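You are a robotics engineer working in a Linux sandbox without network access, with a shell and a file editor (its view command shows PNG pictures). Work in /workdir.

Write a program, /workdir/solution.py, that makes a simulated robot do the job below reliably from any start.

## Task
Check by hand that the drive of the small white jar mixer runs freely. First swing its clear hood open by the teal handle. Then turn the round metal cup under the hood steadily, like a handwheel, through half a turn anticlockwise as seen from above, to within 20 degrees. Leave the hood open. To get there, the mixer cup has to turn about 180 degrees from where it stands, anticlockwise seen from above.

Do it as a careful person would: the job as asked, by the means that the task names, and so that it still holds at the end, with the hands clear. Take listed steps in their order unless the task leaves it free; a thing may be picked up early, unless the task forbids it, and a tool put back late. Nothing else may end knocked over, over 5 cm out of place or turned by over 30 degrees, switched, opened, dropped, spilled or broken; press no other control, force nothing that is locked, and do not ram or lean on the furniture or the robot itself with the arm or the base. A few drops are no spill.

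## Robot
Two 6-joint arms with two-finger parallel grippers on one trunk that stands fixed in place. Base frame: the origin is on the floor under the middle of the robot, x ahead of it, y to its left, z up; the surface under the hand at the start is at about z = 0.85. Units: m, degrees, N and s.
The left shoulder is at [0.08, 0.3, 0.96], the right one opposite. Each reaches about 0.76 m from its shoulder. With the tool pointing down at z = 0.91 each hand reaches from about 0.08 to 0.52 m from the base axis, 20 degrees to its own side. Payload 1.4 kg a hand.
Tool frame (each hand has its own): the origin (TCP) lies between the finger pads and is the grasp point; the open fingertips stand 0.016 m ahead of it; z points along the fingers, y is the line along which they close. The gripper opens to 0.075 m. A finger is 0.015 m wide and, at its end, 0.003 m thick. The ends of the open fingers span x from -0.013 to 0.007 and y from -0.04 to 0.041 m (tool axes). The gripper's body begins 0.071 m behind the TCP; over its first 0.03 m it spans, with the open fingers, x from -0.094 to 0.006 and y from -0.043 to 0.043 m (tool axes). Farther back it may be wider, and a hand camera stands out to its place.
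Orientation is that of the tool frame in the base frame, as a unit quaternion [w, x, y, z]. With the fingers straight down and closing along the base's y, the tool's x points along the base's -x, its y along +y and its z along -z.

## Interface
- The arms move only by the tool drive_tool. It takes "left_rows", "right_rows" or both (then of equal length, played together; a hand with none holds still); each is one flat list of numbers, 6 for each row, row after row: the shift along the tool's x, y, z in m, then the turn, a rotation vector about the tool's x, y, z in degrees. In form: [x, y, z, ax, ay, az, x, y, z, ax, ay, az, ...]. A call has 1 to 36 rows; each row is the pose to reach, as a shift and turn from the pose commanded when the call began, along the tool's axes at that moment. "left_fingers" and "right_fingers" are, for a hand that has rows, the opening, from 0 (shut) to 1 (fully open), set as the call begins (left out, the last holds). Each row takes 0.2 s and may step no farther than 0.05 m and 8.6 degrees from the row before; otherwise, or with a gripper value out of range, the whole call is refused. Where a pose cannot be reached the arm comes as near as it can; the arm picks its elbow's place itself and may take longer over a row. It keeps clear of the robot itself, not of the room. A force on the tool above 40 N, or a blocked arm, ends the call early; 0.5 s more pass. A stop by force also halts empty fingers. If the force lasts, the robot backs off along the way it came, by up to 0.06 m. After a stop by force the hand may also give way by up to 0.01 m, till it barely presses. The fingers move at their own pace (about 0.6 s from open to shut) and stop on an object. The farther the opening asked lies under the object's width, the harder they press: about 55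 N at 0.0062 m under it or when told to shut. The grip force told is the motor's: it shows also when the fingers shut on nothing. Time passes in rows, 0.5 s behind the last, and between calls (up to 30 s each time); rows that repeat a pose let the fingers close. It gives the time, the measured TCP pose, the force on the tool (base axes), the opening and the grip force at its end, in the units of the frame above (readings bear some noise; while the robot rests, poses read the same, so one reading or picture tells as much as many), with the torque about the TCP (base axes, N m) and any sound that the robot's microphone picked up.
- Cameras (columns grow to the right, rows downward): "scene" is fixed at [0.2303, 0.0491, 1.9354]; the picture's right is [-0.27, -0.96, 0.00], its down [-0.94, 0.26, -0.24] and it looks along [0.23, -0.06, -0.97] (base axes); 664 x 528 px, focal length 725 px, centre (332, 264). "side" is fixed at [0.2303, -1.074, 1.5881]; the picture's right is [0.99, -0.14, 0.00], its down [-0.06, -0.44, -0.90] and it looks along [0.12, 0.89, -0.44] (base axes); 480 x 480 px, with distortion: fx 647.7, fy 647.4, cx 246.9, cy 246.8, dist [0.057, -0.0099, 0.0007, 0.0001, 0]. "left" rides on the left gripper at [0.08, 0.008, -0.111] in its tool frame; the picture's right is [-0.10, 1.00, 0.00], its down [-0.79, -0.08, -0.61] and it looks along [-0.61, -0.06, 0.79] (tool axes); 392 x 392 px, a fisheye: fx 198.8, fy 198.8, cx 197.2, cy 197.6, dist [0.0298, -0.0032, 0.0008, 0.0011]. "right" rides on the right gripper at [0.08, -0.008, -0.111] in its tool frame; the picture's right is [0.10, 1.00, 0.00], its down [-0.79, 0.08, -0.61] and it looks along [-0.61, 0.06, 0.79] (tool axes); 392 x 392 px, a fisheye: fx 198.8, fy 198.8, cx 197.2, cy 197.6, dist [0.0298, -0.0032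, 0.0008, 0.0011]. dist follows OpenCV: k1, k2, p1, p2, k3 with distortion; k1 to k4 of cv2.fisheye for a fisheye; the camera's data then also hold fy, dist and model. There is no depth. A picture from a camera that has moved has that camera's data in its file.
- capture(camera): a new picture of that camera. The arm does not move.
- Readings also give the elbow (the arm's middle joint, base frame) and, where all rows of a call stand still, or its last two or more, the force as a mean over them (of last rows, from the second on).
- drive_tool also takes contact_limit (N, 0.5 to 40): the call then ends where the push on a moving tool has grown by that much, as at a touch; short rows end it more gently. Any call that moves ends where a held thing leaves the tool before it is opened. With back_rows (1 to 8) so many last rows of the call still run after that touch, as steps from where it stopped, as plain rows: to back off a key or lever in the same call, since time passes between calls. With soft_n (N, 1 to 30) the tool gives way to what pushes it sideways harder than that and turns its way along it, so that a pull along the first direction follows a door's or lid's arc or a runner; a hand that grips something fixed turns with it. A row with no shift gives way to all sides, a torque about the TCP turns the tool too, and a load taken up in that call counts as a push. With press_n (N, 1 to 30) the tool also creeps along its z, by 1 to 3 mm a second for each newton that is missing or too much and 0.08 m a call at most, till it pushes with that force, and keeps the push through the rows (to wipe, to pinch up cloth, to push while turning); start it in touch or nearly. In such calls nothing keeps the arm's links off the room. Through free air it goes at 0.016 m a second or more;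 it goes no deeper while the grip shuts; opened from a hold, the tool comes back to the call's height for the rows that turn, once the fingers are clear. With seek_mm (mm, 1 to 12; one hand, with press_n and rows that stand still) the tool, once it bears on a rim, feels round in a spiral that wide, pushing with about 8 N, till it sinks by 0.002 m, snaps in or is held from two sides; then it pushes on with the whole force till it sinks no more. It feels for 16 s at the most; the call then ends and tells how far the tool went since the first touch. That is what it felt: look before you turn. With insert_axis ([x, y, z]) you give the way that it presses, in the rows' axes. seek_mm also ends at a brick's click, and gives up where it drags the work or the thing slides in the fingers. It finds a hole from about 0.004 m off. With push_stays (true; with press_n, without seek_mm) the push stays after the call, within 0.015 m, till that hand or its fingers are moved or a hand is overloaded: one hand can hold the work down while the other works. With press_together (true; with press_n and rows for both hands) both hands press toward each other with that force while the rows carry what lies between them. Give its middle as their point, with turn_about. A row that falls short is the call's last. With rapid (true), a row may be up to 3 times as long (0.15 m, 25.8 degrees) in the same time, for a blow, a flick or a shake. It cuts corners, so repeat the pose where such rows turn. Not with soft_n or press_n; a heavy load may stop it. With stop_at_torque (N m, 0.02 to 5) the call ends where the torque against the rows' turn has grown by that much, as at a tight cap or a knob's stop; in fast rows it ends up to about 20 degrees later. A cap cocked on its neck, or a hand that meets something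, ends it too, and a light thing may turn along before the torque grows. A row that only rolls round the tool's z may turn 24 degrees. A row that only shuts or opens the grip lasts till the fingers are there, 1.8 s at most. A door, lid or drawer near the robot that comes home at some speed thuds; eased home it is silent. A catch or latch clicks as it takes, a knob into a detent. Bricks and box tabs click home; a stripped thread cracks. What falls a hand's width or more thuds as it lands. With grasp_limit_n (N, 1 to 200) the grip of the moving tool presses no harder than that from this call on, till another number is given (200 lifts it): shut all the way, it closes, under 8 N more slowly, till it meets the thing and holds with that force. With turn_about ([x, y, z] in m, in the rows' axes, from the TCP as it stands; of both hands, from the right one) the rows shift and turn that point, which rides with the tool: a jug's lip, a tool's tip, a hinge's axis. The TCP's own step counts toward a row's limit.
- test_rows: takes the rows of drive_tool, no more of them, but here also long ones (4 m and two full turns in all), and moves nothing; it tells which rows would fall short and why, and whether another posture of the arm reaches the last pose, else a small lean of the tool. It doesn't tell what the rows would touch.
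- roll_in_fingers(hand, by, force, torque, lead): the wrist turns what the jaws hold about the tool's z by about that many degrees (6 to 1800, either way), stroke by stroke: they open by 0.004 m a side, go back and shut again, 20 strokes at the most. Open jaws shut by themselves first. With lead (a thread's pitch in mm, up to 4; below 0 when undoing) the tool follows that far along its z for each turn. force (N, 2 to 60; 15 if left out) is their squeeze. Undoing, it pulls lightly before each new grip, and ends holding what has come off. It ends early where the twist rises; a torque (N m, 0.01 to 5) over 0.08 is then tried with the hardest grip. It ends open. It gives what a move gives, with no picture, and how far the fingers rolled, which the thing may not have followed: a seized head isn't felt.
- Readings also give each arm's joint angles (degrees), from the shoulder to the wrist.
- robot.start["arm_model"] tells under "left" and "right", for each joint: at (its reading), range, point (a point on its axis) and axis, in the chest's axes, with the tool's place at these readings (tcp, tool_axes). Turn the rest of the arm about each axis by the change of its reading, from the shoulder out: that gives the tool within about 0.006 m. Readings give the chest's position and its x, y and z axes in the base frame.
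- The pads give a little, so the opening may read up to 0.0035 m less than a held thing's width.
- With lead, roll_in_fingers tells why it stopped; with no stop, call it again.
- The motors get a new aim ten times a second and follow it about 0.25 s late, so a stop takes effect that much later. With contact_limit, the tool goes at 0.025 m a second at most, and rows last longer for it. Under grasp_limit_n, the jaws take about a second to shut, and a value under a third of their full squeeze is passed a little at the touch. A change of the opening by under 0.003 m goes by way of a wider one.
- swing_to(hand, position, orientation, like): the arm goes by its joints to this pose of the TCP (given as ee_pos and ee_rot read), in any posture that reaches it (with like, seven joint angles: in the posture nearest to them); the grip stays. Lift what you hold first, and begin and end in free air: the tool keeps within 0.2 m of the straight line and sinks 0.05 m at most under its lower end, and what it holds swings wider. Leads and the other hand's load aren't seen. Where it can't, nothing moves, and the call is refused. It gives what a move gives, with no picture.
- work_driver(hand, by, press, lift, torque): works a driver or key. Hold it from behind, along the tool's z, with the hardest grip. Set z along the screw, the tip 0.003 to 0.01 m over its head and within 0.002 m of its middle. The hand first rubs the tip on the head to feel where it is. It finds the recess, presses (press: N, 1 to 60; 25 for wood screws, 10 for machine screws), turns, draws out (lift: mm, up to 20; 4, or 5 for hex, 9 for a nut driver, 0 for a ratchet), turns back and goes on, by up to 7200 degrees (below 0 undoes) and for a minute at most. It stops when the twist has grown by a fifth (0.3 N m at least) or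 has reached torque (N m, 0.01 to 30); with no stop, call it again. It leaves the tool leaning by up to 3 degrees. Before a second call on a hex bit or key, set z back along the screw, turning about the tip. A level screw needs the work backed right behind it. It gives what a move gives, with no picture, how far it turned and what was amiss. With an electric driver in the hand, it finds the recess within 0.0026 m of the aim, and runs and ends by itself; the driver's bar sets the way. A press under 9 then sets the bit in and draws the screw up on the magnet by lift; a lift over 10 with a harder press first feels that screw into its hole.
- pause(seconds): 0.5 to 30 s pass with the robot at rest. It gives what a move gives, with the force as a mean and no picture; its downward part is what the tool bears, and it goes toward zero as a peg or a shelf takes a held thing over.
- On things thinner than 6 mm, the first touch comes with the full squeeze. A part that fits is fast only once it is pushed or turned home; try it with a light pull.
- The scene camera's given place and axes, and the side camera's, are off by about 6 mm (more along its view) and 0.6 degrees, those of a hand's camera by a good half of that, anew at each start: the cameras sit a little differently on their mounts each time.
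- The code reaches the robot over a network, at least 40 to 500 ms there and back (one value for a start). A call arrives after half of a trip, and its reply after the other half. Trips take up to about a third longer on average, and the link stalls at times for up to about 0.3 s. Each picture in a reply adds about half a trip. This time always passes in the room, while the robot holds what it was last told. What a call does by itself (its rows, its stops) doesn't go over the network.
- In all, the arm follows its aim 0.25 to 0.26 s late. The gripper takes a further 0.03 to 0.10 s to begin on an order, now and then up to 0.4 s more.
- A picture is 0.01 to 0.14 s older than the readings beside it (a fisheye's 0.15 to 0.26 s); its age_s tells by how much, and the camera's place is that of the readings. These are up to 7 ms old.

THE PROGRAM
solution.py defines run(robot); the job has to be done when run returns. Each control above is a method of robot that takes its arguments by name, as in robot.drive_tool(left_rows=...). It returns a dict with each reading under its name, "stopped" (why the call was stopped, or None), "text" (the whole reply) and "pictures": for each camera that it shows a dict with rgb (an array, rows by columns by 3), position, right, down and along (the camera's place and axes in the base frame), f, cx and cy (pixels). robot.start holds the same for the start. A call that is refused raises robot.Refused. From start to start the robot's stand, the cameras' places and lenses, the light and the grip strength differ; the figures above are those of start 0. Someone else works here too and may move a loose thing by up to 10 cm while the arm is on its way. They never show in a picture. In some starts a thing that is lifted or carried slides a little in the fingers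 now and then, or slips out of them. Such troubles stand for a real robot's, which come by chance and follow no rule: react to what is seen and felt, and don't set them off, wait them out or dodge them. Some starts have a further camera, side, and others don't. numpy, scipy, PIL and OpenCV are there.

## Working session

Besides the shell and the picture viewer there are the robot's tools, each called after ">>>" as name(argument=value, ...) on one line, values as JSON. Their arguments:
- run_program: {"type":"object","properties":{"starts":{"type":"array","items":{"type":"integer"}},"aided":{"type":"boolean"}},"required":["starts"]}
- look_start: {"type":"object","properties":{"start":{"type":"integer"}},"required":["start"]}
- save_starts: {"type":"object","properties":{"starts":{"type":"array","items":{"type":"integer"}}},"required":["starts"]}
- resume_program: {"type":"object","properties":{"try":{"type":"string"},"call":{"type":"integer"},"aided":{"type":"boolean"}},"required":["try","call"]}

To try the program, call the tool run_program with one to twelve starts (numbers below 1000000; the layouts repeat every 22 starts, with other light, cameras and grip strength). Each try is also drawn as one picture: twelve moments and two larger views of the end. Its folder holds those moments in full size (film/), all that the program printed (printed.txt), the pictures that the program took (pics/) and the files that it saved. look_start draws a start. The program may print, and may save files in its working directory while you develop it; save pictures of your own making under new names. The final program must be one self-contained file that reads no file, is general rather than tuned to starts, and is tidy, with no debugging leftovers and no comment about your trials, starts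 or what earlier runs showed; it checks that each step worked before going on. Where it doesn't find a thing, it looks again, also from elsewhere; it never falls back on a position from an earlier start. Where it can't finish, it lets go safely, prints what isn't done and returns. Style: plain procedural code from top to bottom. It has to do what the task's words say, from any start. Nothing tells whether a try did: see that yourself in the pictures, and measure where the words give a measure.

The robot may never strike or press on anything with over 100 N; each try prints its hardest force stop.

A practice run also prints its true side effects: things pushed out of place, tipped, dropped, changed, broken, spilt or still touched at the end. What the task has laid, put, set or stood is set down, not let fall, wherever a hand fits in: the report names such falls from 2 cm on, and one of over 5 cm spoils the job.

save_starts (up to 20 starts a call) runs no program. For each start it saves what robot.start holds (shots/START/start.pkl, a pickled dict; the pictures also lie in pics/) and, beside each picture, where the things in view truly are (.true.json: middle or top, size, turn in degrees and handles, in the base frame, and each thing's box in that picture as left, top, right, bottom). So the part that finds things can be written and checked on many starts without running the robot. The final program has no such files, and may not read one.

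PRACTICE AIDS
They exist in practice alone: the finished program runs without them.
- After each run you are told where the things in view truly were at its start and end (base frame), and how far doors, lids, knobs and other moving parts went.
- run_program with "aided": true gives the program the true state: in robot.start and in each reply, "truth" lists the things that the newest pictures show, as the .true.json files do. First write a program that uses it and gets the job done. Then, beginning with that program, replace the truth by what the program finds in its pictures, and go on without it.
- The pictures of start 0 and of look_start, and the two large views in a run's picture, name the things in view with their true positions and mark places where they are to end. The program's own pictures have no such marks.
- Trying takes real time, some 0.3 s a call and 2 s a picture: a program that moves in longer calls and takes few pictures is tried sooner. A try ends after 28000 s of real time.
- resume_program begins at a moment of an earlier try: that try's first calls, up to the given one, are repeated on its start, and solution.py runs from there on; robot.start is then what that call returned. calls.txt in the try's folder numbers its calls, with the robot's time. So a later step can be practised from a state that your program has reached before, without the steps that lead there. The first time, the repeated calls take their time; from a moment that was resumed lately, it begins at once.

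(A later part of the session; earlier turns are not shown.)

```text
truly, at the start (base frame, m): mixer hood middle [0.55, 0.005, 0.977], turned to -0.0 degrees (shut 0.0, open 80.0); mixer cup middle [0.55, 0.005, 0.94], turned to -0.0 degrees (shut 0.0, open 360.0); sponge middle [0.57, -0.35, 0.866]; crucible middle [0.583, 0.255, 0.872], turned -90.0 degrees; firing tray middle [0.585, 0.23, 0.857], turned -92.0 degrees; crucible middle [0.583, 0.21, 0.872], turned -53.0 degrees; jar mixer cord middle [0.606, -0.155, 0.863]; mixer time dial middle [0.429, -0.044, 0.888], turned to 0.0 degrees (shut 0.0, open 90.0); jar mixer plug middle [0.663, -0.21, 0.945], turned -90.0 degrees; cell light switch middle [0.647, 0.265, 1.016], turned to 90.0 degrees (shut 0.0, open 90.0); next button middle [0.652, 0.32, 1.018], slid to -0.0 (shut 0.0, open 0.004); back button middle [0.652, 0.375, 1.018], slid to -0.0 (shut 0.0, open 0.004); cell power switch middle [0.648, 0.21, 1.016], turned to 90.0 degrees (shut 0.0, open 90.0); mixer start button middle [0.434, -0.003, 0.89], slid to -0.0 (shut 0.0, open 0.004); emergency stop button middle [0.63, 0.21, 1.093], slid to 0.0 (shut 0.0, open 0.008); jar mixer middle [0.545, 0.005, 0.9], turned -90.0 degrees
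truly, at the end (base frame, m): mixer hood middle [0.639, 0.005, 1.039], turned to 79.2 degrees (shut 0.0, open 80.0); mixer cup middle [0.55, 0.005, 0.94], turned to 175.0 degrees (shut 0.0, open 360.0); sponge middle [0.57, -0.35, 0.866]; crucible middle [0.583, 0.255, 0.872], turned -90.0 degrees; crucible middle [0.583, 0.21, 0.872], turned -53.0 degrees; mixer time dial middle [0.429, -0.044, 0.888], turned to 0.0 degrees (shut 0.0, open 90.0); firing tray middle [0.585, 0.23, 0.857], turned -92.0 degrees; cell light switch middle [0.647, 0.265, 1.016], turned to 90.0 degrees (shut 0.0, open 90.0); emergency stop button middle [0.63, 0.21, 1.093], slid to 0.0 (shut 0.0, open 0.008); cell power switch middle [0.648, 0.21, 1.016], turned to 90.0 degrees (shut 0.0, open 90.0); next button middle [0.652, 0.32, 1.018], slid to -0.0 (shut 0.0, open 0.004); jar mixer plug middle [0.663, -0.21, 0.945], turned -90.0 degrees; back button middle [0.652, 0.375, 1.018], slid to -0.0 (shut 0.0, open 0.004); jar mixer cord middle [0.606, -0.155, 0.863]; mixer start button middle [0.434, -0.003, 0.89], slid to -0.0 (shut 0.0, open 0.004); cleaner spray bottle trigger middle [0.678, -0.372, 1.075], turned to -0.0 degrees (shut 0.0, open 20.0)
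truly, parts that move: mixer hood turns from 0 (shut) to 80 (open) degrees: -0 at the start, -0 to 79.2 on the way, 79.2 at the end; mixer cup turns from 0 (shut) to 360 (open) degrees: -0 at the start, -0.9 to 175 on the way, 175 at the end; mixer time dial turns from 0 (shut) to 90 (open) degrees: 0 at the start, 0 to 0 on the way, 0 at the end; cell light switch turns from 0 (shut) to 90 (open) degrees: 90 at the start, 90 to 90 on the way, 90 at the end; next button slides from 0 (shut) to 4 (open) mm: -0 at the start, -0 to -0 on the way, -0 at the end; back button slides from 0 (shut) to 4 (open) mm: -0 at the start, -0 to -0 on the way, -0 at the end; cell power switch turns from 0 (shut) to 90 (open) degrees: 90 at the start, 90 to 90 on the way, 90 at the end; mixer start button slides from 0 (shut) to 4 (open) mm: -0 at the start, -0 to -0 on the way, -0 at the end
The hood is open.
The cup has turned by 173 of 180 degrees.

start 505: the program ran to its end; ended at 194 s after 93 calls; force stops 0; side effects: none; picture: runs/008_start505/film.png
truly, at the start (base frame, m): mixer hood middle [0.55, 0.005, 0.977], turned to -0.0 degrees (shut 0.0, open 80.0); mixer cup middle [0.55, 0.005, 0.94], turned to -0.0 degrees (shut 0.0, open 360.0); sponge middle [0.57, -0.35, 0.866]; crucible middle [0.583, 0.255, 0.872], turned -90.0 degrees; firing tray middle [0.585, 0.23, 0.857], turned -92.0 degrees; crucible middle [0.583, 0.21, 0.872], turned -53.0 degrees; jar mixer cord middle [0.606, -0.155, 0.863]; mixer time dial middle [0.429, -0.044, 0.888], turned to 0.0 degrees (shut 0.0, open 90.0); jar mixer plug middle [0.663, -0.21, 0.945], turned -90.0 degrees; cell light switch middle [0.647, 0.265, 1.016], turned to 90.0 degrees (shut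 0.0, open 90.0); next button middle [0.652, 0.32, 1.018], slid to -0.0 (shut 0.0, open 0.004); back button middle [0.652, 0.375, 1.018], slid to -0.0 (shut 0.0, open 0.004); cell power switch middle [0.648, 0.21, 1.016], turned to 90.0 degrees (shut 0.0, open 90.0); mixer start button middle [0.434, -0.003, 0.89], slid to -0.0 (shut 0.0, open 0.004); emergency stop button middle [0.63, 0.21, 1.093], slid to 0.0 (shut 0.0, open 0.008); jar mixer middle [0.545, 0.005, 0.9], turned -90.0 degrees
truly, at the end (base frame, m): mixer hood middle [0.638, 0.005, 1.04], turned to 78.5 degrees (shut 0.0, open 80.0); mixer cup middle [0.55, 0.005, 0.94], turned to 184.2 degrees (shut 0.0, open 360.0); crucible middle [0.583, 0.255, 0.872], turned -90.0 degrees; crucible middle [0.583, 0.21, 0.872], turned -53.0 degrees; sponge middle [0.57, -0.35, 0.866]; firing tray middle [0.585, 0.23, 0.857], turned -92.0 degrees; mixer time dial middle [0.429, -0.044, 0.888], turned to 0.0 degrees (shut 0.0, open 90.0); cell light switch middle [0.647, 0.265, 1.016], turned to 90.0 degrees (shut 0.0, open 90.0); emergency stop button middle [0.63, 0.21, 1.093], slid to 0.0 (shut 0.0, open 0.008); cell power switch middle [0.648, 0.21, 1.016], turned to 90.0 degrees (shut 0.0, open 90.0); next button middle [0.652, 0.32, 1.018], slid to -0.0 (shut 0.0, open 0.004); jar mixer plug middle [0.663, -0.21, 0.945], turned -90.0 degrees; back button middle [0.652, 0.375, 1.018], slid to -0.0 (shut 0.0, open 0.004); jar mixer cord middle [0.606, -0.155, 0.863]; mixer start button middle [0.434, -0.003, 0.89], slid to -0.0 (shut 0.0, open 0.004); cleaner spray bottle trigger middle [0.678, -0.372, 1.075], turned to -0.0 degrees (shut 0.0, open 20.0)
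truly, parts that move: mixer hood turns from 0 (shut) to 80 (open) degrees: -0 at the start, -0 to 78.7 on the way, 78.5 at the end; mixer cup turns from 0 (shut) to 360 (open) degrees: -0 at the start, -0 to 184.2 on the way, 184.2 at the end; mixer time dial turns from 0 (shut) to 90 (open) degrees: 0 at the start, 0 to 0 on the way, 0 at the end; cell light switch turns from 0 (shut) to 90 (open) degrees: 90 at the start, 90 to 90 on the way, 90 at the end; next button slides from 0 (shut) to 4 (open) mm: -0 at the start, -0 to -0 on the way, -0 at the end; back button slides from 0 (shut) to 4 (open) mm: -0 at the start, -0 to -0 on the way, -0 at the end; cell power switch turns from 0 (shut) to 90 (open) degrees: 90 at the start, 90 to 90 on the way, 90 at the end; mixer start button slides from 0 (shut) to 4 (open) mm: -0 at the start, -0 to -0 on the way, -0 at the end
The hood is open.
The cup has turned by 183 of 180 degrees.

start 606: the program ran to its end; ended at 179 s after 86 calls; force stops 0; side effects: none; picture: runs/008_start606/film.png
truly, at the start (base frame, m): mixer hood middle [0.55, 0.005, 0.977], turned to -0.0 degrees (shut 0.0, open 80.0); mixer cup middle [0.55, 0.005, 0.94], turned to -0.0 degrees (shut 0.0, open 360.0); sponge middle [0.57, -0.35, 0.866]; crucible middle [0.583, 0.255, 0.872], turned -90.0 degrees; firing tray middle [0.585, 0.23, 0.857], turned -92.0 degrees; crucible middle [0.583, 0.21, 0.872], turned -53.0 degrees; jar mixer cord middle [0.606, -0.155, 0.863]; mixer time dial middle [0.429, -0.044, 0.888], turned to 0.0 degrees (shut 0.0, open 90.0); jar mixer plug middle [0.663, -0.21, 0.945], turned -90.0 degrees; back button middle [0.652, 0.375, 1.018], slid to -0.0 (shut 0.0, open 0.004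); cell power switch middle [0.648, 0.21, 1.016], turned to 90.0 degrees (shut 0.0, open 90.0); mixer start button middle [0.434, -0.003, 0.89], slid to -0.0 (shut 0.0, open 0.004); emergency stop button middle [0.63, 0.21, 1.093], slid to 0.0 (shut 0.0, open 0.008); jar mixer middle [0.545, 0.005, 0.9], turned -90.0 degrees; cleaner spray bottle middle [0.715, -0.372, 0.985], turned 0.0 degrees; cleaner spray bottle trigger middle [0.678, -0.372, 1.075], turned to -0.0 degrees (shut 0.0, open 20.0)
truly, at the end (base frame, m): mixer hood middle [0.64, 0.005, 1.039], turned to 80.0 degrees (shut 0.0, open 80.0); mixer cup middle [0.55, 0.005, 0.94], turned to 183.8 degrees (shut 0.0, open 360.0); crucible middle [0.583, 0.255, 0.872], turned -90.0 degrees; crucible middle [0.583, 0.21, 0.872], turned -53.0 degrees; sponge middle [0.57, -0.35, 0.866]; firing tray middle [0.585, 0.23, 0.857], turned -92.0 degrees; mixer time dial middle [0.429, -0.044, 0.888], turned to 0.0 degrees (shut 0.0, open 90.0); cell light switch middle [0.647, 0.265, 1.016], turned to 90.0 degrees (shut 0.0, open 90.0); emergency stop button middle [0.63, 0.21, 1.093], slid to 0.0 (shut 0.0, open 0.008); cell power switch middle [0.648, 0.21, 1.016], turned to 90.0 degrees (shut 0.0, open 90.0); next button middle [0.652, 0.32, 1.018], slid to -0.0 (shut 0.0, open 0.004); back button middle [0.652, 0.375, 1.018], slid to -0.0 (shut 0.0, open 0.004); jar mixer plug middle [0.663, -0.21, 0.945], turned -90.0 degrees; mixer start button middle [0.434, -0.003, 0.89], slid to -0.0 (shut 0.0, open 0.004); jar mixer cord middle [0.606, -0.155, 0.863]; cleaner spray bottle trigger middle [0.678, -0.372, 1.075], turned to -0.0 degrees (shut 0.0, open 20.0)
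truly, parts that move: mixer hood turns from 0 (shut) to 80 (open) degrees: -0 at the start, -0 to 80 on the way, 80 at the end; mixer cup turns from 0 (shut) to 360 (open) degrees: -0 at the start, -0 to 183.8 on the way, 183.8 at the end; mixer time dial turns from 0 (shut) to 90 (open) degrees: 0 at the start, 0 to 0 on the way, 0 at the end; back button slides from 0 (shut) to 4 (open) mm: -0 at the start, -0 to -0 on the way, -0 at the end; cell power switch turns from 0 (shut) to 90 (open) degrees: 90 at the start, 90 to 90 on the way, 90 at the end; mixer start button slides from 0 (shut) to 4 (open) mm: -0 at the start, -0 to -0 on the way, -0 at the end; emergency stop button slides from 0 (shut) to 8 (open) mm: 0 at the start, 0 to 0 on the way, 0 at the end; cleaner spray bottle trigger turns from 0 (shut) to 20 (open) degrees: -0 at the start, -0 to -0 on the way, -0 at the end
The hood is open.
The cup has turned by 182 of 180 degrees.

start 707: the program ran to its end; ended at 161 s after 95 calls; force stops 0; side effects: none; picture: runs/008_start707/film.png
truly, at the start (base frame, m): mixer hood middle [0.55, 0.055, 0.977], turned to -0.0 degrees (shut 0.0, open 80.0); mixer cup middle [0.55, 0.055, 0.94], turned to -0.0 degrees (shut 0.0, open 360.0); sponge middle [0.57, -0.3, 0.866]; crucible middle [0.583, 0.305, 0.872], turned -90.0 degrees; crucible middle [0.583, 0.26, 0.872], turned -53.0 degrees; firing tray middle [0.585, 0.28, 0.857], turned -92.0 degrees; mixer start button middle [0.434, 0.047, 0.89], slid to -0.0 (shut 0.0, open 0.004); cell light switch middle [0.647, 0.315, 1.016], turned to 90.0 degrees (shut 0.0, open 90.0); cell power switch middle [0.648, 0.26, 1.016], turned to 90.0 degrees (shut 0.0, open 90.0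); jar mixer middle [0.545, 0.055, 0.9], turned -90.0 degrees; jar mixer cord middle [0.606, -0.105, 0.863]; next button middle [0.652, 0.37, 1.018], slid to -0.0 (shut 0.0, open 0.004); mixer time dial middle [0.429, 0.006, 0.888], turned to 0.0 degrees (shut 0.0, open 90.0); jar mixer plug middle [0.663, -0.16, 0.945], turned -90.0 degrees; back button middle [0.652, 0.425, 1.018], slid to -0.0 (shut 0.0, open 0.004); emergency stop button middle [0.63, 0.26, 1.093], slid to 0.0 (shut 0.0, open 0.008)
truly, at the end (base frame, m): mixer hood middle [0.639, 0.055, 1.039], turned to 79.8 degrees (shut 0.0, open 80.0); mixer cup middle [0.55, 0.055, 0.94], turned to 183.8 degrees (shut 0.0, open 360.0); crucible middle [0.583, 0.26, 0.872], turned -53.0 degrees; sponge middle [0.57, -0.3, 0.866]; crucible middle [0.583, 0.305, 0.872], turned -90.0 degrees; mixer start button middle [0.434, 0.047, 0.89], slid to -0.0 (shut 0.0, open 0.004); firing tray middle [0.585, 0.28, 0.857], turned -92.0 degrees; emergency stop button middle [0.63, 0.26, 1.093], slid to 0.0 (shut 0.0, open 0.008); cell power switch middle [0.648, 0.26, 1.016], turned to 90.0 degrees (shut 0.0, open 90.0); cell light switch middle [0.647, 0.315, 1.016], turned to 90.0 degrees (shut 0.0, open 90.0); next button middle [0.652, 0.37, 1.018], slid to -0.0 (shut 0.0, open 0.004); mixer time dial middle [0.429, 0.006, 0.888], turned to 0.0 degrees (shut 0.0, open 90.0); jar mixer middle [0.545, 0.055, 0.9], turned -90.0 degrees; jar mixer plug middle [0.663, -0.16, 0.945], turned -90.0 degrees; cleaner spray bottle trigger middle [0.678, -0.322, 1.075], turned to -0.0 degrees (shut 0.0, open 20.0); jar mixer cord middle [0.606, -0.105, 0.863]
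truly, parts that move: mixer hood turns from 0 (shut) to 80 (open) degrees: -0 at the start, -0 to 79.8 on the way, 79.8 at the end; mixer cup turns from 0 (shut) to 360 (open) degrees: -0 at the start, -0 to 183.8 on the way, 183.8 at the end; mixer start button slides from 0 (shut) to 4 (open) mm: -0 at the start, -0 to -0 on the way, -0 at the end; cell light switch turns from 0 (shut) to 90 (open) degrees: 90 at the start, 90 to 90 on the way, 90 at the end; cell power switch turns from 0 (shut) to 90 (open) degrees: 90 at the start, 90 to 90 on the way, 90 at the end; next button slides from 0 (shut) to 4 (open) mm: -0 at the start, -0 to -0 on the way, -0 at the end; mixer time dial turns from 0 (shut) to 90 (open) degrees: 0 at the start, 0 to 0 on the way, 0 at the end; back button slides from 0 (shut) to 4 (open) mm: -0 at the start, -0 to -0 on the way, -0 at the end
The hood is open.
The cup has turned by 182 of 180 degrees.

start 808: the program ran to its end; ended at 187 s after 89 calls; force stops 0; side effects: none; picture: runs/008_start808/film.png
truly, at the start (base frame, m): mixer hood middle [0.55, 0.005, 0.977], turned to -0.0 degrees (shut 0.0, open 80.0); mixer cup middle [0.55, 0.005, 0.94], turned to -0.0 degrees (shut 0.0, open 360.0); sponge middle [0.57, -0.35, 0.866]; crucible middle [0.583, 0.255, 0.872], turned -90.0 degrees; firing tray middle [0.585, 0.23, 0.857], turned -92.0 degrees; crucible middle [0.583, 0.21, 0.872], turned -53.0 degrees; jar mixer cord middle [0.606, -0.155, 0.863]; mixer time dial middle [0.429, -0.044, 0.888], turned to 0.0 degrees (shut 0.0, open 90.0); jar mixer plug middle [0.663, -0.21, 0.945], turned -90.0 degrees; cell light switch middle [0.647, 0.265, 1.016], turned to 90.0 degrees (shut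 0.0, open 90.0); next button middle [0.652, 0.32, 1.018], slid to -0.0 (shut 0.0, open 0.004); back button middle [0.652, 0.375, 1.018], slid to -0.0 (shut 0.0, open 0.004); mixer start button middle [0.434, -0.003, 0.89], slid to -0.0 (shut 0.0, open 0.004); cell power switch middle [0.648, 0.21, 1.016], turned to 90.0 degrees (shut 0.0, open 90.0); emergency stop button middle [0.63, 0.21, 1.093], slid to 0.0 (shut 0.0, open 0.008); jar mixer middle [0.545, 0.005, 0.9], turned -90.0 degrees
truly, at the end (base frame, m): mixer hood middle [0.639, 0.005, 1.039], turned to 79.8 degrees (shut 0.0, open 80.0); mixer cup middle [0.55, 0.005, 0.94], turned to 183.0 degrees (shut 0.0, open 360.0); crucible middle [0.583, 0.255, 0.872], turned -90.0 degrees; sponge middle [0.57, -0.35, 0.866]; crucible middle [0.583, 0.21, 0.872], turned -53.0 degrees; mixer time dial middle [0.429, -0.044, 0.888], turned to 0.0 degrees (shut 0.0, open 90.0); firing tray middle [0.585, 0.23, 0.857], turned -92.0 degrees; cell light switch middle [0.647, 0.265, 1.016], turned to 90.0 degrees (shut 0.0, open 90.0); emergency stop button middle [0.63, 0.21, 1.093], slid to 0.0 (shut 0.0, open 0.008); cell power switch middle [0.648, 0.21, 1.016], turned to 90.0 degrees (shut 0.0, open 90.0); next button middle [0.652, 0.32, 1.018], slid to -0.0 (shut 0.0, open 0.004); jar mixer plug middle [0.663, -0.21, 0.945], turned -90.0 degrees; back button middle [0.652, 0.375, 1.018], slid to -0.0 (shut 0.0, open 0.004); jar mixer cord middle [0.606, -0.155, 0.863]; mixer start button middle [0.434, -0.003, 0.89], slid to -0.0 (shut 0.0, open 0.004); cleaner spray bottle trigger middle [0.678, -0.372, 1.075], turned to -0.0 degrees (shut 0.0, open 20.0)
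truly, parts that move: mixer hood turns from 0 (shut) to 80 (open) degrees: -0 at the start, -0 to 79.8 on the way, 79.8 at the end; mixer cup turns from 0 (shut) to 360 (open) degrees: -0 at the start, -0 to 183 on the way, 183 at the end; mixer time dial turns from 0 (shut) to 90 (open) degrees: 0 at the start, 0 to 0 on the way, 0 at the end; cell light switch turns from 0 (shut) to 90 (open) degrees: 90 at the start, 90 to 90 on the way, 90 at the end; next button slides from 0 (shut) to 4 (open) mm: -0 at the start, -0 to -0 on the way, -0 at the end; back button slides from 0 (shut) to 4 (open) mm: -0 at the start, -0 to -0 on the way, -0 at the end; mixer start button slides from 0 (shut) to 4 (open) mm: -0 at the start, -0 to -0 on the way, -0 at the end; cell power switch turns from 0 (shut) to 90 (open) degrees: 90 at the start, 90 to 90 on the way, 90 at the end
The hood is open.
The cup has turned by 181 of 180 degrees.

start 909: the program ran to its end; ended at 165 s after 86 calls; force stops 0; side effects: none; picture: runs/008_start909/film.png
truly, at the start (base frame, m): mixer hood middle [0.55, -0.045, 0.977], turned to -0.0 degrees (shut 0.0, open 80.0); mixer cup middle [0.55, -0.045, 0.94], turned to -0.0 degrees (shut 0.0, open 360.0); sponge middle [0.57, -0.4, 0.866]; crucible middle [0.583, 0.205, 0.872], turned -90.0 degrees; mixer time dial middle [0.429, -0.094, 0.888], turned to 0.0 degrees (shut 0.0, open 90.0); firing tray middle [0.585, 0.18, 0.857], turned -92.0 degrees; crucible middle [0.583, 0.16, 0.872], turned -53.0 degrees; jar mixer cord middle [0.606, -0.205, 0.863]; mixer start button middle [0.434, -0.053, 0.89], slid to -0.0 (shut 0.0, open 0.004); jar mixer plug middle [0.663, -0.26, 0.945], turned -90.0 degrees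; back button middle [0.652, 0.325, 1.018], slid to -0.0 (shut 0.0, open 0.004); next button middle [0.652, 0.27, 1.018], slid to -0.0 (shut 0.0, open 0.004); cell light switch middle [0.647, 0.215, 1.016], turned to 90.0 degrees (shut 0.0, open 90.0); jar mixer middle [0.545, -0.045, 0.9], turned -90.0 degrees; cell power switch middle [0.648, 0.16, 1.016], turned to 90.0 degrees (shut 0.0, open 90.0); emergency stop button middle [0.63, 0.16, 1.093], slid to 0.0 (shut 0.0, open 0.008)
truly, at the end (base frame, m): mixer hood middle [0.639, -0.045, 1.039], turned to 79.6 degrees (shut 0.0, open 80.0); mixer cup middle [0.55, -0.045, 0.94], turned to 176.2 degrees (shut 0.0, open 360.0); mixer time dial middle [0.429, -0.094, 0.888], turned to 0.0 degrees (shut 0.0, open 90.0); mixer start button middle [0.434, -0.053, 0.89], slid to -0.0 (shut 0.0, open 0.004); crucible middle [0.583, 0.205, 0.872], turned -90.0 degrees; next button middle [0.652, 0.27, 1.018], slid to -0.0 (shut 0.0, open 0.004); cell light switch middle [0.647, 0.215, 1.016], turned to 90.0 degrees (shut 0.0, open 90.0); crucible middle [0.583, 0.16, 0.872], turned -53.0 degrees; sponge middle [0.57, -0.4, 0.866]; firing tray middle [0.585, 0.18, 0.857], turned -92.0 degrees; emergency stop button middle [0.63, 0.16, 1.093], slid to 0.0 (shut 0.0, open 0.008); jar mixer cord middle [0.606, -0.205, 0.863]; jar mixer plug middle [0.663, -0.26, 0.945], turned -90.0 degrees; cell power switch middle [0.648, 0.16, 1.016], turned to 90.0 degrees (shut 0.0, open 90.0); jar mixer middle [0.545, -0.045, 0.9], turned -90.0 degrees; cleaner spray bottle trigger middle [0.678, -0.422, 1.075], turned to -0.0 degrees (shut 0.0, open 20.0)
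truly, parts that move: mixer hood turns from 0 (shut) to 80 (open) degrees: -0 at the start, -0 to 79.6 on the way, 79.6 at the end; mixer cup turns from 0 (shut) to 360 (open) degrees: -0 at the start, -0 to 176.2 on the way, 176.2 at the end; mixer time dial turns from 0 (shut) to 90 (open) degrees: 0 at the start, 0 to 0 on the way, 0 at the end; mixer start button slides from 0 (shut) to 4 (open) mm: -0 at the start, -0 to -0 on the way, -0 at the end; back button slides from 0 (shut) to 4 (open) mm: -0 at the start, -0 to -0 on the way, -0 at the end; next button slides from 0 (shut) to 4 (open) mm: -0 at the start, -0 to -0 on the way, -0 at the end; cell light switch turns from 0 (shut) to 90 (open) degrees: 90 at the start, 90 to 90 on the way, 90 at the end; cell power switch turns from 0 (shut) to 90 (open) degrees: 90 at the start, 90 to 90 on the way, 90 at the end
The hood is open.
The cup has turned by 173 of 180 degrees.

start 1010: the program ran to its end; ended at 190 s after 88 calls; force stops 0; side effects: none; picture: runs/008_start1010/film.png
truly, at the start (base frame, m): mixer hood middle [0.55, 0.005, 0.977], turned to -0.0 degrees (shut 0.0, open 80.0); mixer cup middle [0.55, 0.005, 0.94], turned to -0.0 degrees (shut 0.0, open 360.0); sponge middle [0.57, -0.35, 0.866]; crucible middle [0.583, 0.255, 0.872], turned -90.0 degrees; firing tray middle [0.585, 0.23, 0.857], turned -92.0 degrees; crucible middle [0.583, 0.21, 0.872], turned -53.0 degrees; jar mixer cord middle [0.606, -0.155, 0.863]; mixer time dial middle [0.429, -0.044, 0.888], turned to 0.0 degrees (shut 0.0, open 90.0); jar mixer plug middle [0.663, -0.21, 0.945], turned -90.0 degrees; cell light switch middle [0.647, 0.265, 1.016], turned to 90.0 degrees (shut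 0.0, open 90.0); next button middle [0.652, 0.32, 1.018], slid to -0.0 (shut 0.0, open 0.004); back button middle [0.652, 0.375, 1.018], slid to -0.0 (shut 0.0, open 0.004); cell power switch middle [0.648, 0.21, 1.016], turned to 90.0 degrees (shut 0.0, open 90.0); mixer start button middle [0.434, -0.003, 0.89], slid to -0.0 (shut 0.0, open 0.004); emergency stop button middle [0.63, 0.21, 1.093], slid to 0.0 (shut 0.0, open 0.008); jar mixer middle [0.545, 0.005, 0.9], turned -90.0 degrees
truly, at the end (base frame, m): mixer hood middle [0.639, 0.005, 1.039], turned to 79.6 degrees (shut 0.0, open 80.0); mixer cup middle [0.55, 0.005, 0.94], turned to 183.6 degrees (shut 0.0, open 360.0); crucible middle [0.583, 0.255, 0.872], turned -90.0 degrees; sponge middle [0.57, -0.35, 0.866]; crucible middle [0.583, 0.21, 0.872], turned -53.0 degrees; emergency stop button middle [0.63, 0.21, 1.093], slid to 0.0 (shut 0.0, open 0.008); cell light switch middle [0.647, 0.265, 1.016], turned to 90.0 degrees (shut 0.0, open 90.0); mixer time dial middle [0.429, -0.044, 0.888], turned to 0.0 degrees (shut 0.0, open 90.0); firing tray middle [0.585, 0.23, 0.857], turned -92.0 degrees; cell power switch middle [0.648, 0.21, 1.016], turned to 90.0 degrees (shut 0.0, open 90.0); next button middle [0.652, 0.32, 1.018], slid to -0.0 (shut 0.0, open 0.004); jar mixer plug middle [0.663, -0.21, 0.945], turned -90.0 degrees; back button middle [0.652, 0.375, 1.018], slid to -0.0 (shut 0.0, open 0.004); jar mixer cord middle [0.606, -0.155, 0.863]; mixer start button middle [0.434, -0.003, 0.89], slid to -0.0 (shut 0.0, open 0.004); cleaner spray bottle trigger middle [0.678, -0.372, 1.075], turned to -0.0 degrees (shut 0.0, open 20.0)
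truly, parts that move: mixer hood turns from 0 (shut) to 80 (open) degrees: -0 at the start, -0 to 79.6 on the way, 79.6 at the end; mixer cup turns from 0 (shut) to 360 (open) degrees: -0 at the start, -0 to 183.7 on the way, 183.6 at the end; mixer time dial turns from 0 (shut) to 90 (open) degrees: 0 at the start, 0 to 0 on the way, 0 at the end; cell light switch turns from 0 (shut) to 90 (open) degrees: 90 at the start, 90 to 90 on the way, 90 at the end; next button slides from 0 (shut) to 4 (open) mm: -0 at the start, -0 to -0 on the way, -0 at the end; back button slides from 0 (shut) to 4 (open) mm: -0 at the start, -0 to -0 on the way, -0 at the end; cell power switch turns from 0 (shut) to 90 (open) degrees: 90 at the start, 90 to 90 on the way, 90 at the end; mixer start button slides from 0 (shut) to 4 (open) mm: -0 at the start, -0 to -0 on the way, -0 at the end
The hood is open.
The cup has turned by 181 of 180 degrees.

start 1111: the program ran to its end; ended at 195 s after 94 calls; force stops 0; side effects: none; picture: runs/008_start1111/film.png
truly, at the start (base frame, m): mixer hood middle [0.55, -0.045, 0.977], turned to -0.0 degrees (shut 0.0, open 80.0); mixer cup middle [0.55, -0.045, 0.94], turned to -0.0 degrees (shut 0.0, open 360.0); sponge middle [0.57, -0.4, 0.866]; crucible middle [0.583, 0.205, 0.872], turned -90.0 degrees; mixer time dial middle [0.429, -0.094, 0.888], turned to 0.0 degrees (shut 0.0, open 90.0); firing tray middle [0.585, 0.18, 0.857], turned -92.0 degrees; crucible middle [0.583, 0.16, 0.872], turned -53.0 degrees; jar mixer cord middle [0.606, -0.205, 0.863]; mixer start button middle [0.434, -0.053, 0.89], slid to -0.0 (shut 0.0, open 0.004); jar mixer plug middle [0.663, -0.26, 0.945], turned -90.0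 degrees; next button middle [0.652, 0.27, 1.018], slid to -0.0 (shut 0.0, open 0.004); back button middle [0.652, 0.325, 1.018], slid to -0.0 (shut 0.0, open 0.004); cell light switch middle [0.647, 0.215, 1.016], turned to 90.0 degrees (shut 0.0, open 90.0); jar mixer middle [0.545, -0.045, 0.9], turned -90.0 degrees; cell power switch middle [0.648, 0.16, 1.016], turned to 90.0 degrees (shut 0.0, open 90.0); emergency stop button middle [0.63, 0.16, 1.093], slid to 0.0 (shut 0.0, open 0.008)
truly, at the end (base frame, m): mixer hood middle [0.639, -0.045, 1.039], turned to 79.8 degrees (shut 0.0, open 80.0); mixer cup middle [0.55, -0.045, 0.94], turned to 175.0 degrees (shut 0.0, open 360.0); mixer time dial middle [0.429, -0.094, 0.888], turned to 0.0 degrees (shut 0.0, open 90.0); mixer start button middle [0.434, -0.053, 0.89], slid to -0.0 (shut 0.0, open 0.004); crucible middle [0.583, 0.205, 0.872], turned -90.0 degrees; next button middle [0.652, 0.27, 1.018], slid to -0.0 (shut 0.0, open 0.004); cell light switch middle [0.647, 0.215, 1.016], turned to 90.0 degrees (shut 0.0, open 90.0); crucible middle [0.583, 0.16, 0.872], turned -53.0 degrees; sponge middle [0.57, -0.4, 0.866]; firing tray middle [0.585, 0.18, 0.857], turned -92.0 degrees; back button middle [0.652, 0.325, 1.018], slid to -0.0 (shut 0.0, open 0.004); jar mixer cord middle [0.606, -0.205, 0.863]; emergency stop button middle [0.63, 0.16, 1.093], slid to 0.0 (shut 0.0, open 0.008); jar mixer plug middle [0.663, -0.26, 0.945], turned -90.0 degrees; cell power switch middle [0.648, 0.16, 1.016], turned to 90.0 degrees (shut 0.0, open 90.0); jar mixer middle [0.545, -0.045, 0.9], turned -90.0 degrees
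truly, parts that move: mixer hood turns from 0 (shut) to 80 (open) degrees: -0 at the start, -0 to 79.8 on the way, 79.8 at the end; mixer cup turns from 0 (shut) to 360 (open) degrees: -0 at the start, -0.4 to 175 on the way, 175 at the end; mixer time dial turns from 0 (shut) to 90 (open) degrees: 0 at the start, 0 to 0 on the way, 0 at the end; mixer start button slides from 0 (shut) to 4 (open) mm: -0 at the start, -0 to -0 on the way, -0 at the end; next button slides from 0 (shut) to 4 (open) mm: -0 at the start, -0 to -0 on the way, -0 at the end; back button slides from 0 (shut) to 4 (open) mm: -0 at the start, -0 to -0 on the way, -0 at the end; cell light switch turns from 0 (shut) to 90 (open) degrees: 90 at the start, 90 to 90 on the way, 90 at the end; cell power switch turns from 0 (shut) to 90 (open) degrees: 90 at the start, 90 to 90 on the way, 90 at the end
The hood is open.
The cup has turned by 174 of 180 degrees.

start 1212: the program ran to its end; ended at 159 s after 85 calls; force stops 0; side effects: none; picture: runs/008_start1212/film.png
truly, at the start (base frame, m): mixer hood middle [0.55, 0.005, 0.977], turned to -0.0 degrees (shut 0.0, open 80.0); mixer cup middle [0.55, 0.005, 0.94], turned to -0.0 degrees (shut 0.0, open 360.0); sponge middle [0.57, -0.35, 0.866]; crucible middle [0.583, 0.255, 0.872], turned -90.0 degrees; firing tray middle [0.585, 0.23, 0.857], turned -92.0 degrees; crucible middle [0.583, 0.21, 0.872], turned -53.0 degrees; jar mixer cord middle [0.606, -0.155, 0.863]; mixer time dial middle [0.429, -0.044, 0.888], turned to 0.0 degrees (shut 0.0, open 90.0); jar mixer plug middle [0.663, -0.21, 0.945], turned -90.0 degrees; cell light switch middle [0.647, 0.265, 1.016], turned to 90.0 degrees (shut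 0.0, open 90.0); next button middle [0.652, 0.32, 1.018], slid to -0.0 (shut 0.0, open 0.004); back button middle [0.652, 0.375, 1.018], slid to -0.0 (shut 0.0, open 0.004); mixer start button middle [0.434, -0.003, 0.89], slid to -0.0 (shut 0.0, open 0.004); cell power switch middle [0.648, 0.21, 1.016], turned to 90.0 degrees (shut 0.0, open 90.0); emergency stop button middle [0.63, 0.21, 1.093], slid to 0.0 (shut 0.0, open 0.008); cleaner spray bottle middle [0.715, -0.372, 0.985], turned 0.0 degrees
truly, at the end (base frame, m): mixer hood middle [0.639, 0.005, 1.039], turned to 79.8 degrees (shut 0.0, open 80.0); mixer cup middle [0.55, 0.005, 0.94], turned to 184.3 degrees (shut 0.0, open 360.0); sponge middle [0.57, -0.35, 0.866]; crucible middle [0.583, 0.255, 0.872], turned -90.0 degrees; emergency stop button middle [0.63, 0.21, 1.093], slid to 0.0 (shut 0.0, open 0.008); mixer time dial middle [0.429, -0.044, 0.888], turned to 0.0 degrees (shut 0.0, open 90.0); crucible middle [0.583, 0.21, 0.872], turned -53.0 degrees; cell light switch middle [0.647, 0.265, 1.016], turned to 90.0 degrees (shut 0.0, open 90.0); firing tray middle [0.585, 0.23, 0.857], turned -92.0 degrees; cell power switch middle [0.648, 0.21, 1.016], turned to 90.0 degrees (shut 0.0, open 90.0); next button middle [0.652, 0.32, 1.018], slid to -0.0 (shut 0.0, open 0.004); jar mixer plug middle [0.663, -0.21, 0.945], turned -90.0 degrees; back button middle [0.652, 0.375, 1.018], slid to -0.0 (shut 0.0, open 0.004); jar mixer cord middle [0.606, -0.155, 0.863]; mixer start button middle [0.434, -0.003, 0.89], slid to -0.0 (shut 0.0, open 0.004); jar mixer middle [0.545, 0.005, 0.9], turned -90.0 degrees
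truly, parts that move: mixer hood turns from 0 (shut) to 80 (open) degrees: -0 at the start, -0 to 79.8 on the way, 79.8 at the end; mixer cup turns from 0 (shut) to 360 (open) degrees: -0 at the start, -0 to 184.3 on the way, 184.3 at the end; mixer time dial turns from 0 (shut) to 90 (open) degrees: 0 at the start, 0 to 0 on the way, 0 at the end; cell light switch turns from 0 (shut) to 90 (open) degrees: 90 at the start, 90 to 90 on the way, 90 at the end; next button slides from 0 (shut) to 4 (open) mm: -0 at the start, -0 to -0 on the way, -0 at the end; back button slides from 0 (shut) to 4 (open) mm: -0 at the start, -0 to -0 on the way, -0 at the end; mixer start button slides from 0 (shut) to 4 (open) mm: -0 at the start, -0 to -0 on the way, -0 at the end; cell power switch turns from 0 (shut) to 90 (open) degrees: 90 at the start, 90 to 90 on the way, 90 at the end
The hood is open.
The cup has turned by 183 of 180 degrees.
```

```bash
cd /workdir && cat runs/008_start202/printed.txt; cut -c1-150 runs/008_start202/calls.txt | sed -n 1,120p; for s in 101 202 303 404 505 606 707 808 909 1010 1111 1212; do echo -n "$s: "; grep -c capture runs/008_start$s/calls.txt; done
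```

```text
The hood is open.
The cup has turned by 177 of 180 degrees.
1 1.4 s drive_tool
2 1.6 s capture
3 3.8 s drive_tool
4 5.2 s drive_tool
5 5.3 s capture
6 7.5 s drive_tool
7 7.7 s capture
8 15.2 s drive_tool
9 15.3 s capture
10 17.8 s drive_tool
11 18.9 s drive_tool
12 19.1 s capture
13 21.0 s drive_tool
14 21.2 s capture
15 23.4 s drive_tool
16 26.6 s drive_tool
17 29.3 s drive_tool
18 31.9 s drive_tool
19 34.5 s drive_tool
20 37.2 s drive_tool
21 39.2 s drive_tool
22 41.5 s drive_tool
23 43.1 s drive_tool
24 46.8 s drive_tool
25 47.0 s capture
26 53.4 s drive_tool
27 53.6 s capture
28 56.1 s drive_tool
29 57.8 s drive_tool
30 59.8 s drive_tool
31 63.1 s drive_tool
32 63.2 s capture
33 66.4 s drive_tool
34 66.6 s capture
35 70.3 s drive_tool
36 71.4 s drive_tool
37 71.5 s capture
38 74.3 s drive_tool
39 75.3 s drive_tool
40 75.5 s capture
41 77.9 s drive_tool
42 79.0 s drive_tool
43 80.1 s drive_tool
44 81.1 s drive_tool
45 82.2 s drive_tool
46 84.8 s drive_tool
47 89.9 s drive_tool
48 91.9 s drive_tool
49 93.4 s drive_tool
50 94.8 s drive_tool
51 95.9 s drive_tool
52 96.1 s capture
53 99.8 s drive_tool
54 100.0 s capture
55 102.3 s drive_tool
56 103.4 s drive_tool
57 103.5 s capture
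58 106.0 s drive_tool
59 107.0 s drive_tool
60 109.7 s drive_tool
61 114.8 s drive_tool
62 117.7 s drive_tool
63 119.1 s drive_tool
64 120.6 s drive_tool
65 121.7 s drive_tool
66 121.8 s capture
67 125.6 s drive_tool
68 125.7 s capture
69 128.2 s drive_tool
70 129.5 s drive_tool
71 129.7 s capture
72 132.1 s drive_tool
73 133.2 s drive_tool
74 134.3 s drive_tool
75 135.3 s drive_tool
76 136.4 s drive_tool
77 137.5 s drive_tool
78 138.5 s drive_tool
79 141.2 s drive_tool
80 146.2 s drive_tool
81 148.3 s drive_tool
82 149.7 s drive_tool
83 152.0 s drive_tool
84 153.7 s drive_tool
85 156.1 s drive_tool
86 159.7 s drive_tool
87 159.9 s capture
88 162.4 s drive_tool
89 164.1 s drive_tool
90 166.7 s drive_tool
91 170.0 s drive_tool
92 170.2 s capture
93 172.8 s drive_tool
94 173.8 s drive_tool
95 174.0 s capture
96 175.9 s drive_tool
97 176.1 s capture
98 178.4 s drive_tool
99 179.4 s drive_tool
100 179.6 s capture
101 182.1 s drive_tool
102 184.8 s drive_tool
103 186.4 s drive_tool
104 188.5 s drive_tool
105 189.9 s drive_tool
106 192.2 s drive_tool
107 193.8 s drive_tool
108 196.5 s drive_tool
109 200.1 s drive_tool
110 200.2 s capture
111 202.8 s drive_tool
112 204.5 s drive_tool
113 207.3 s drive_tool
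114 207.5 s capture
101: 20
202: 25
303: 20
404: 20
505: 20
606: 20
707: 20
808: 20
909: 20
1010: 21
1111: 20
1212: 20
```

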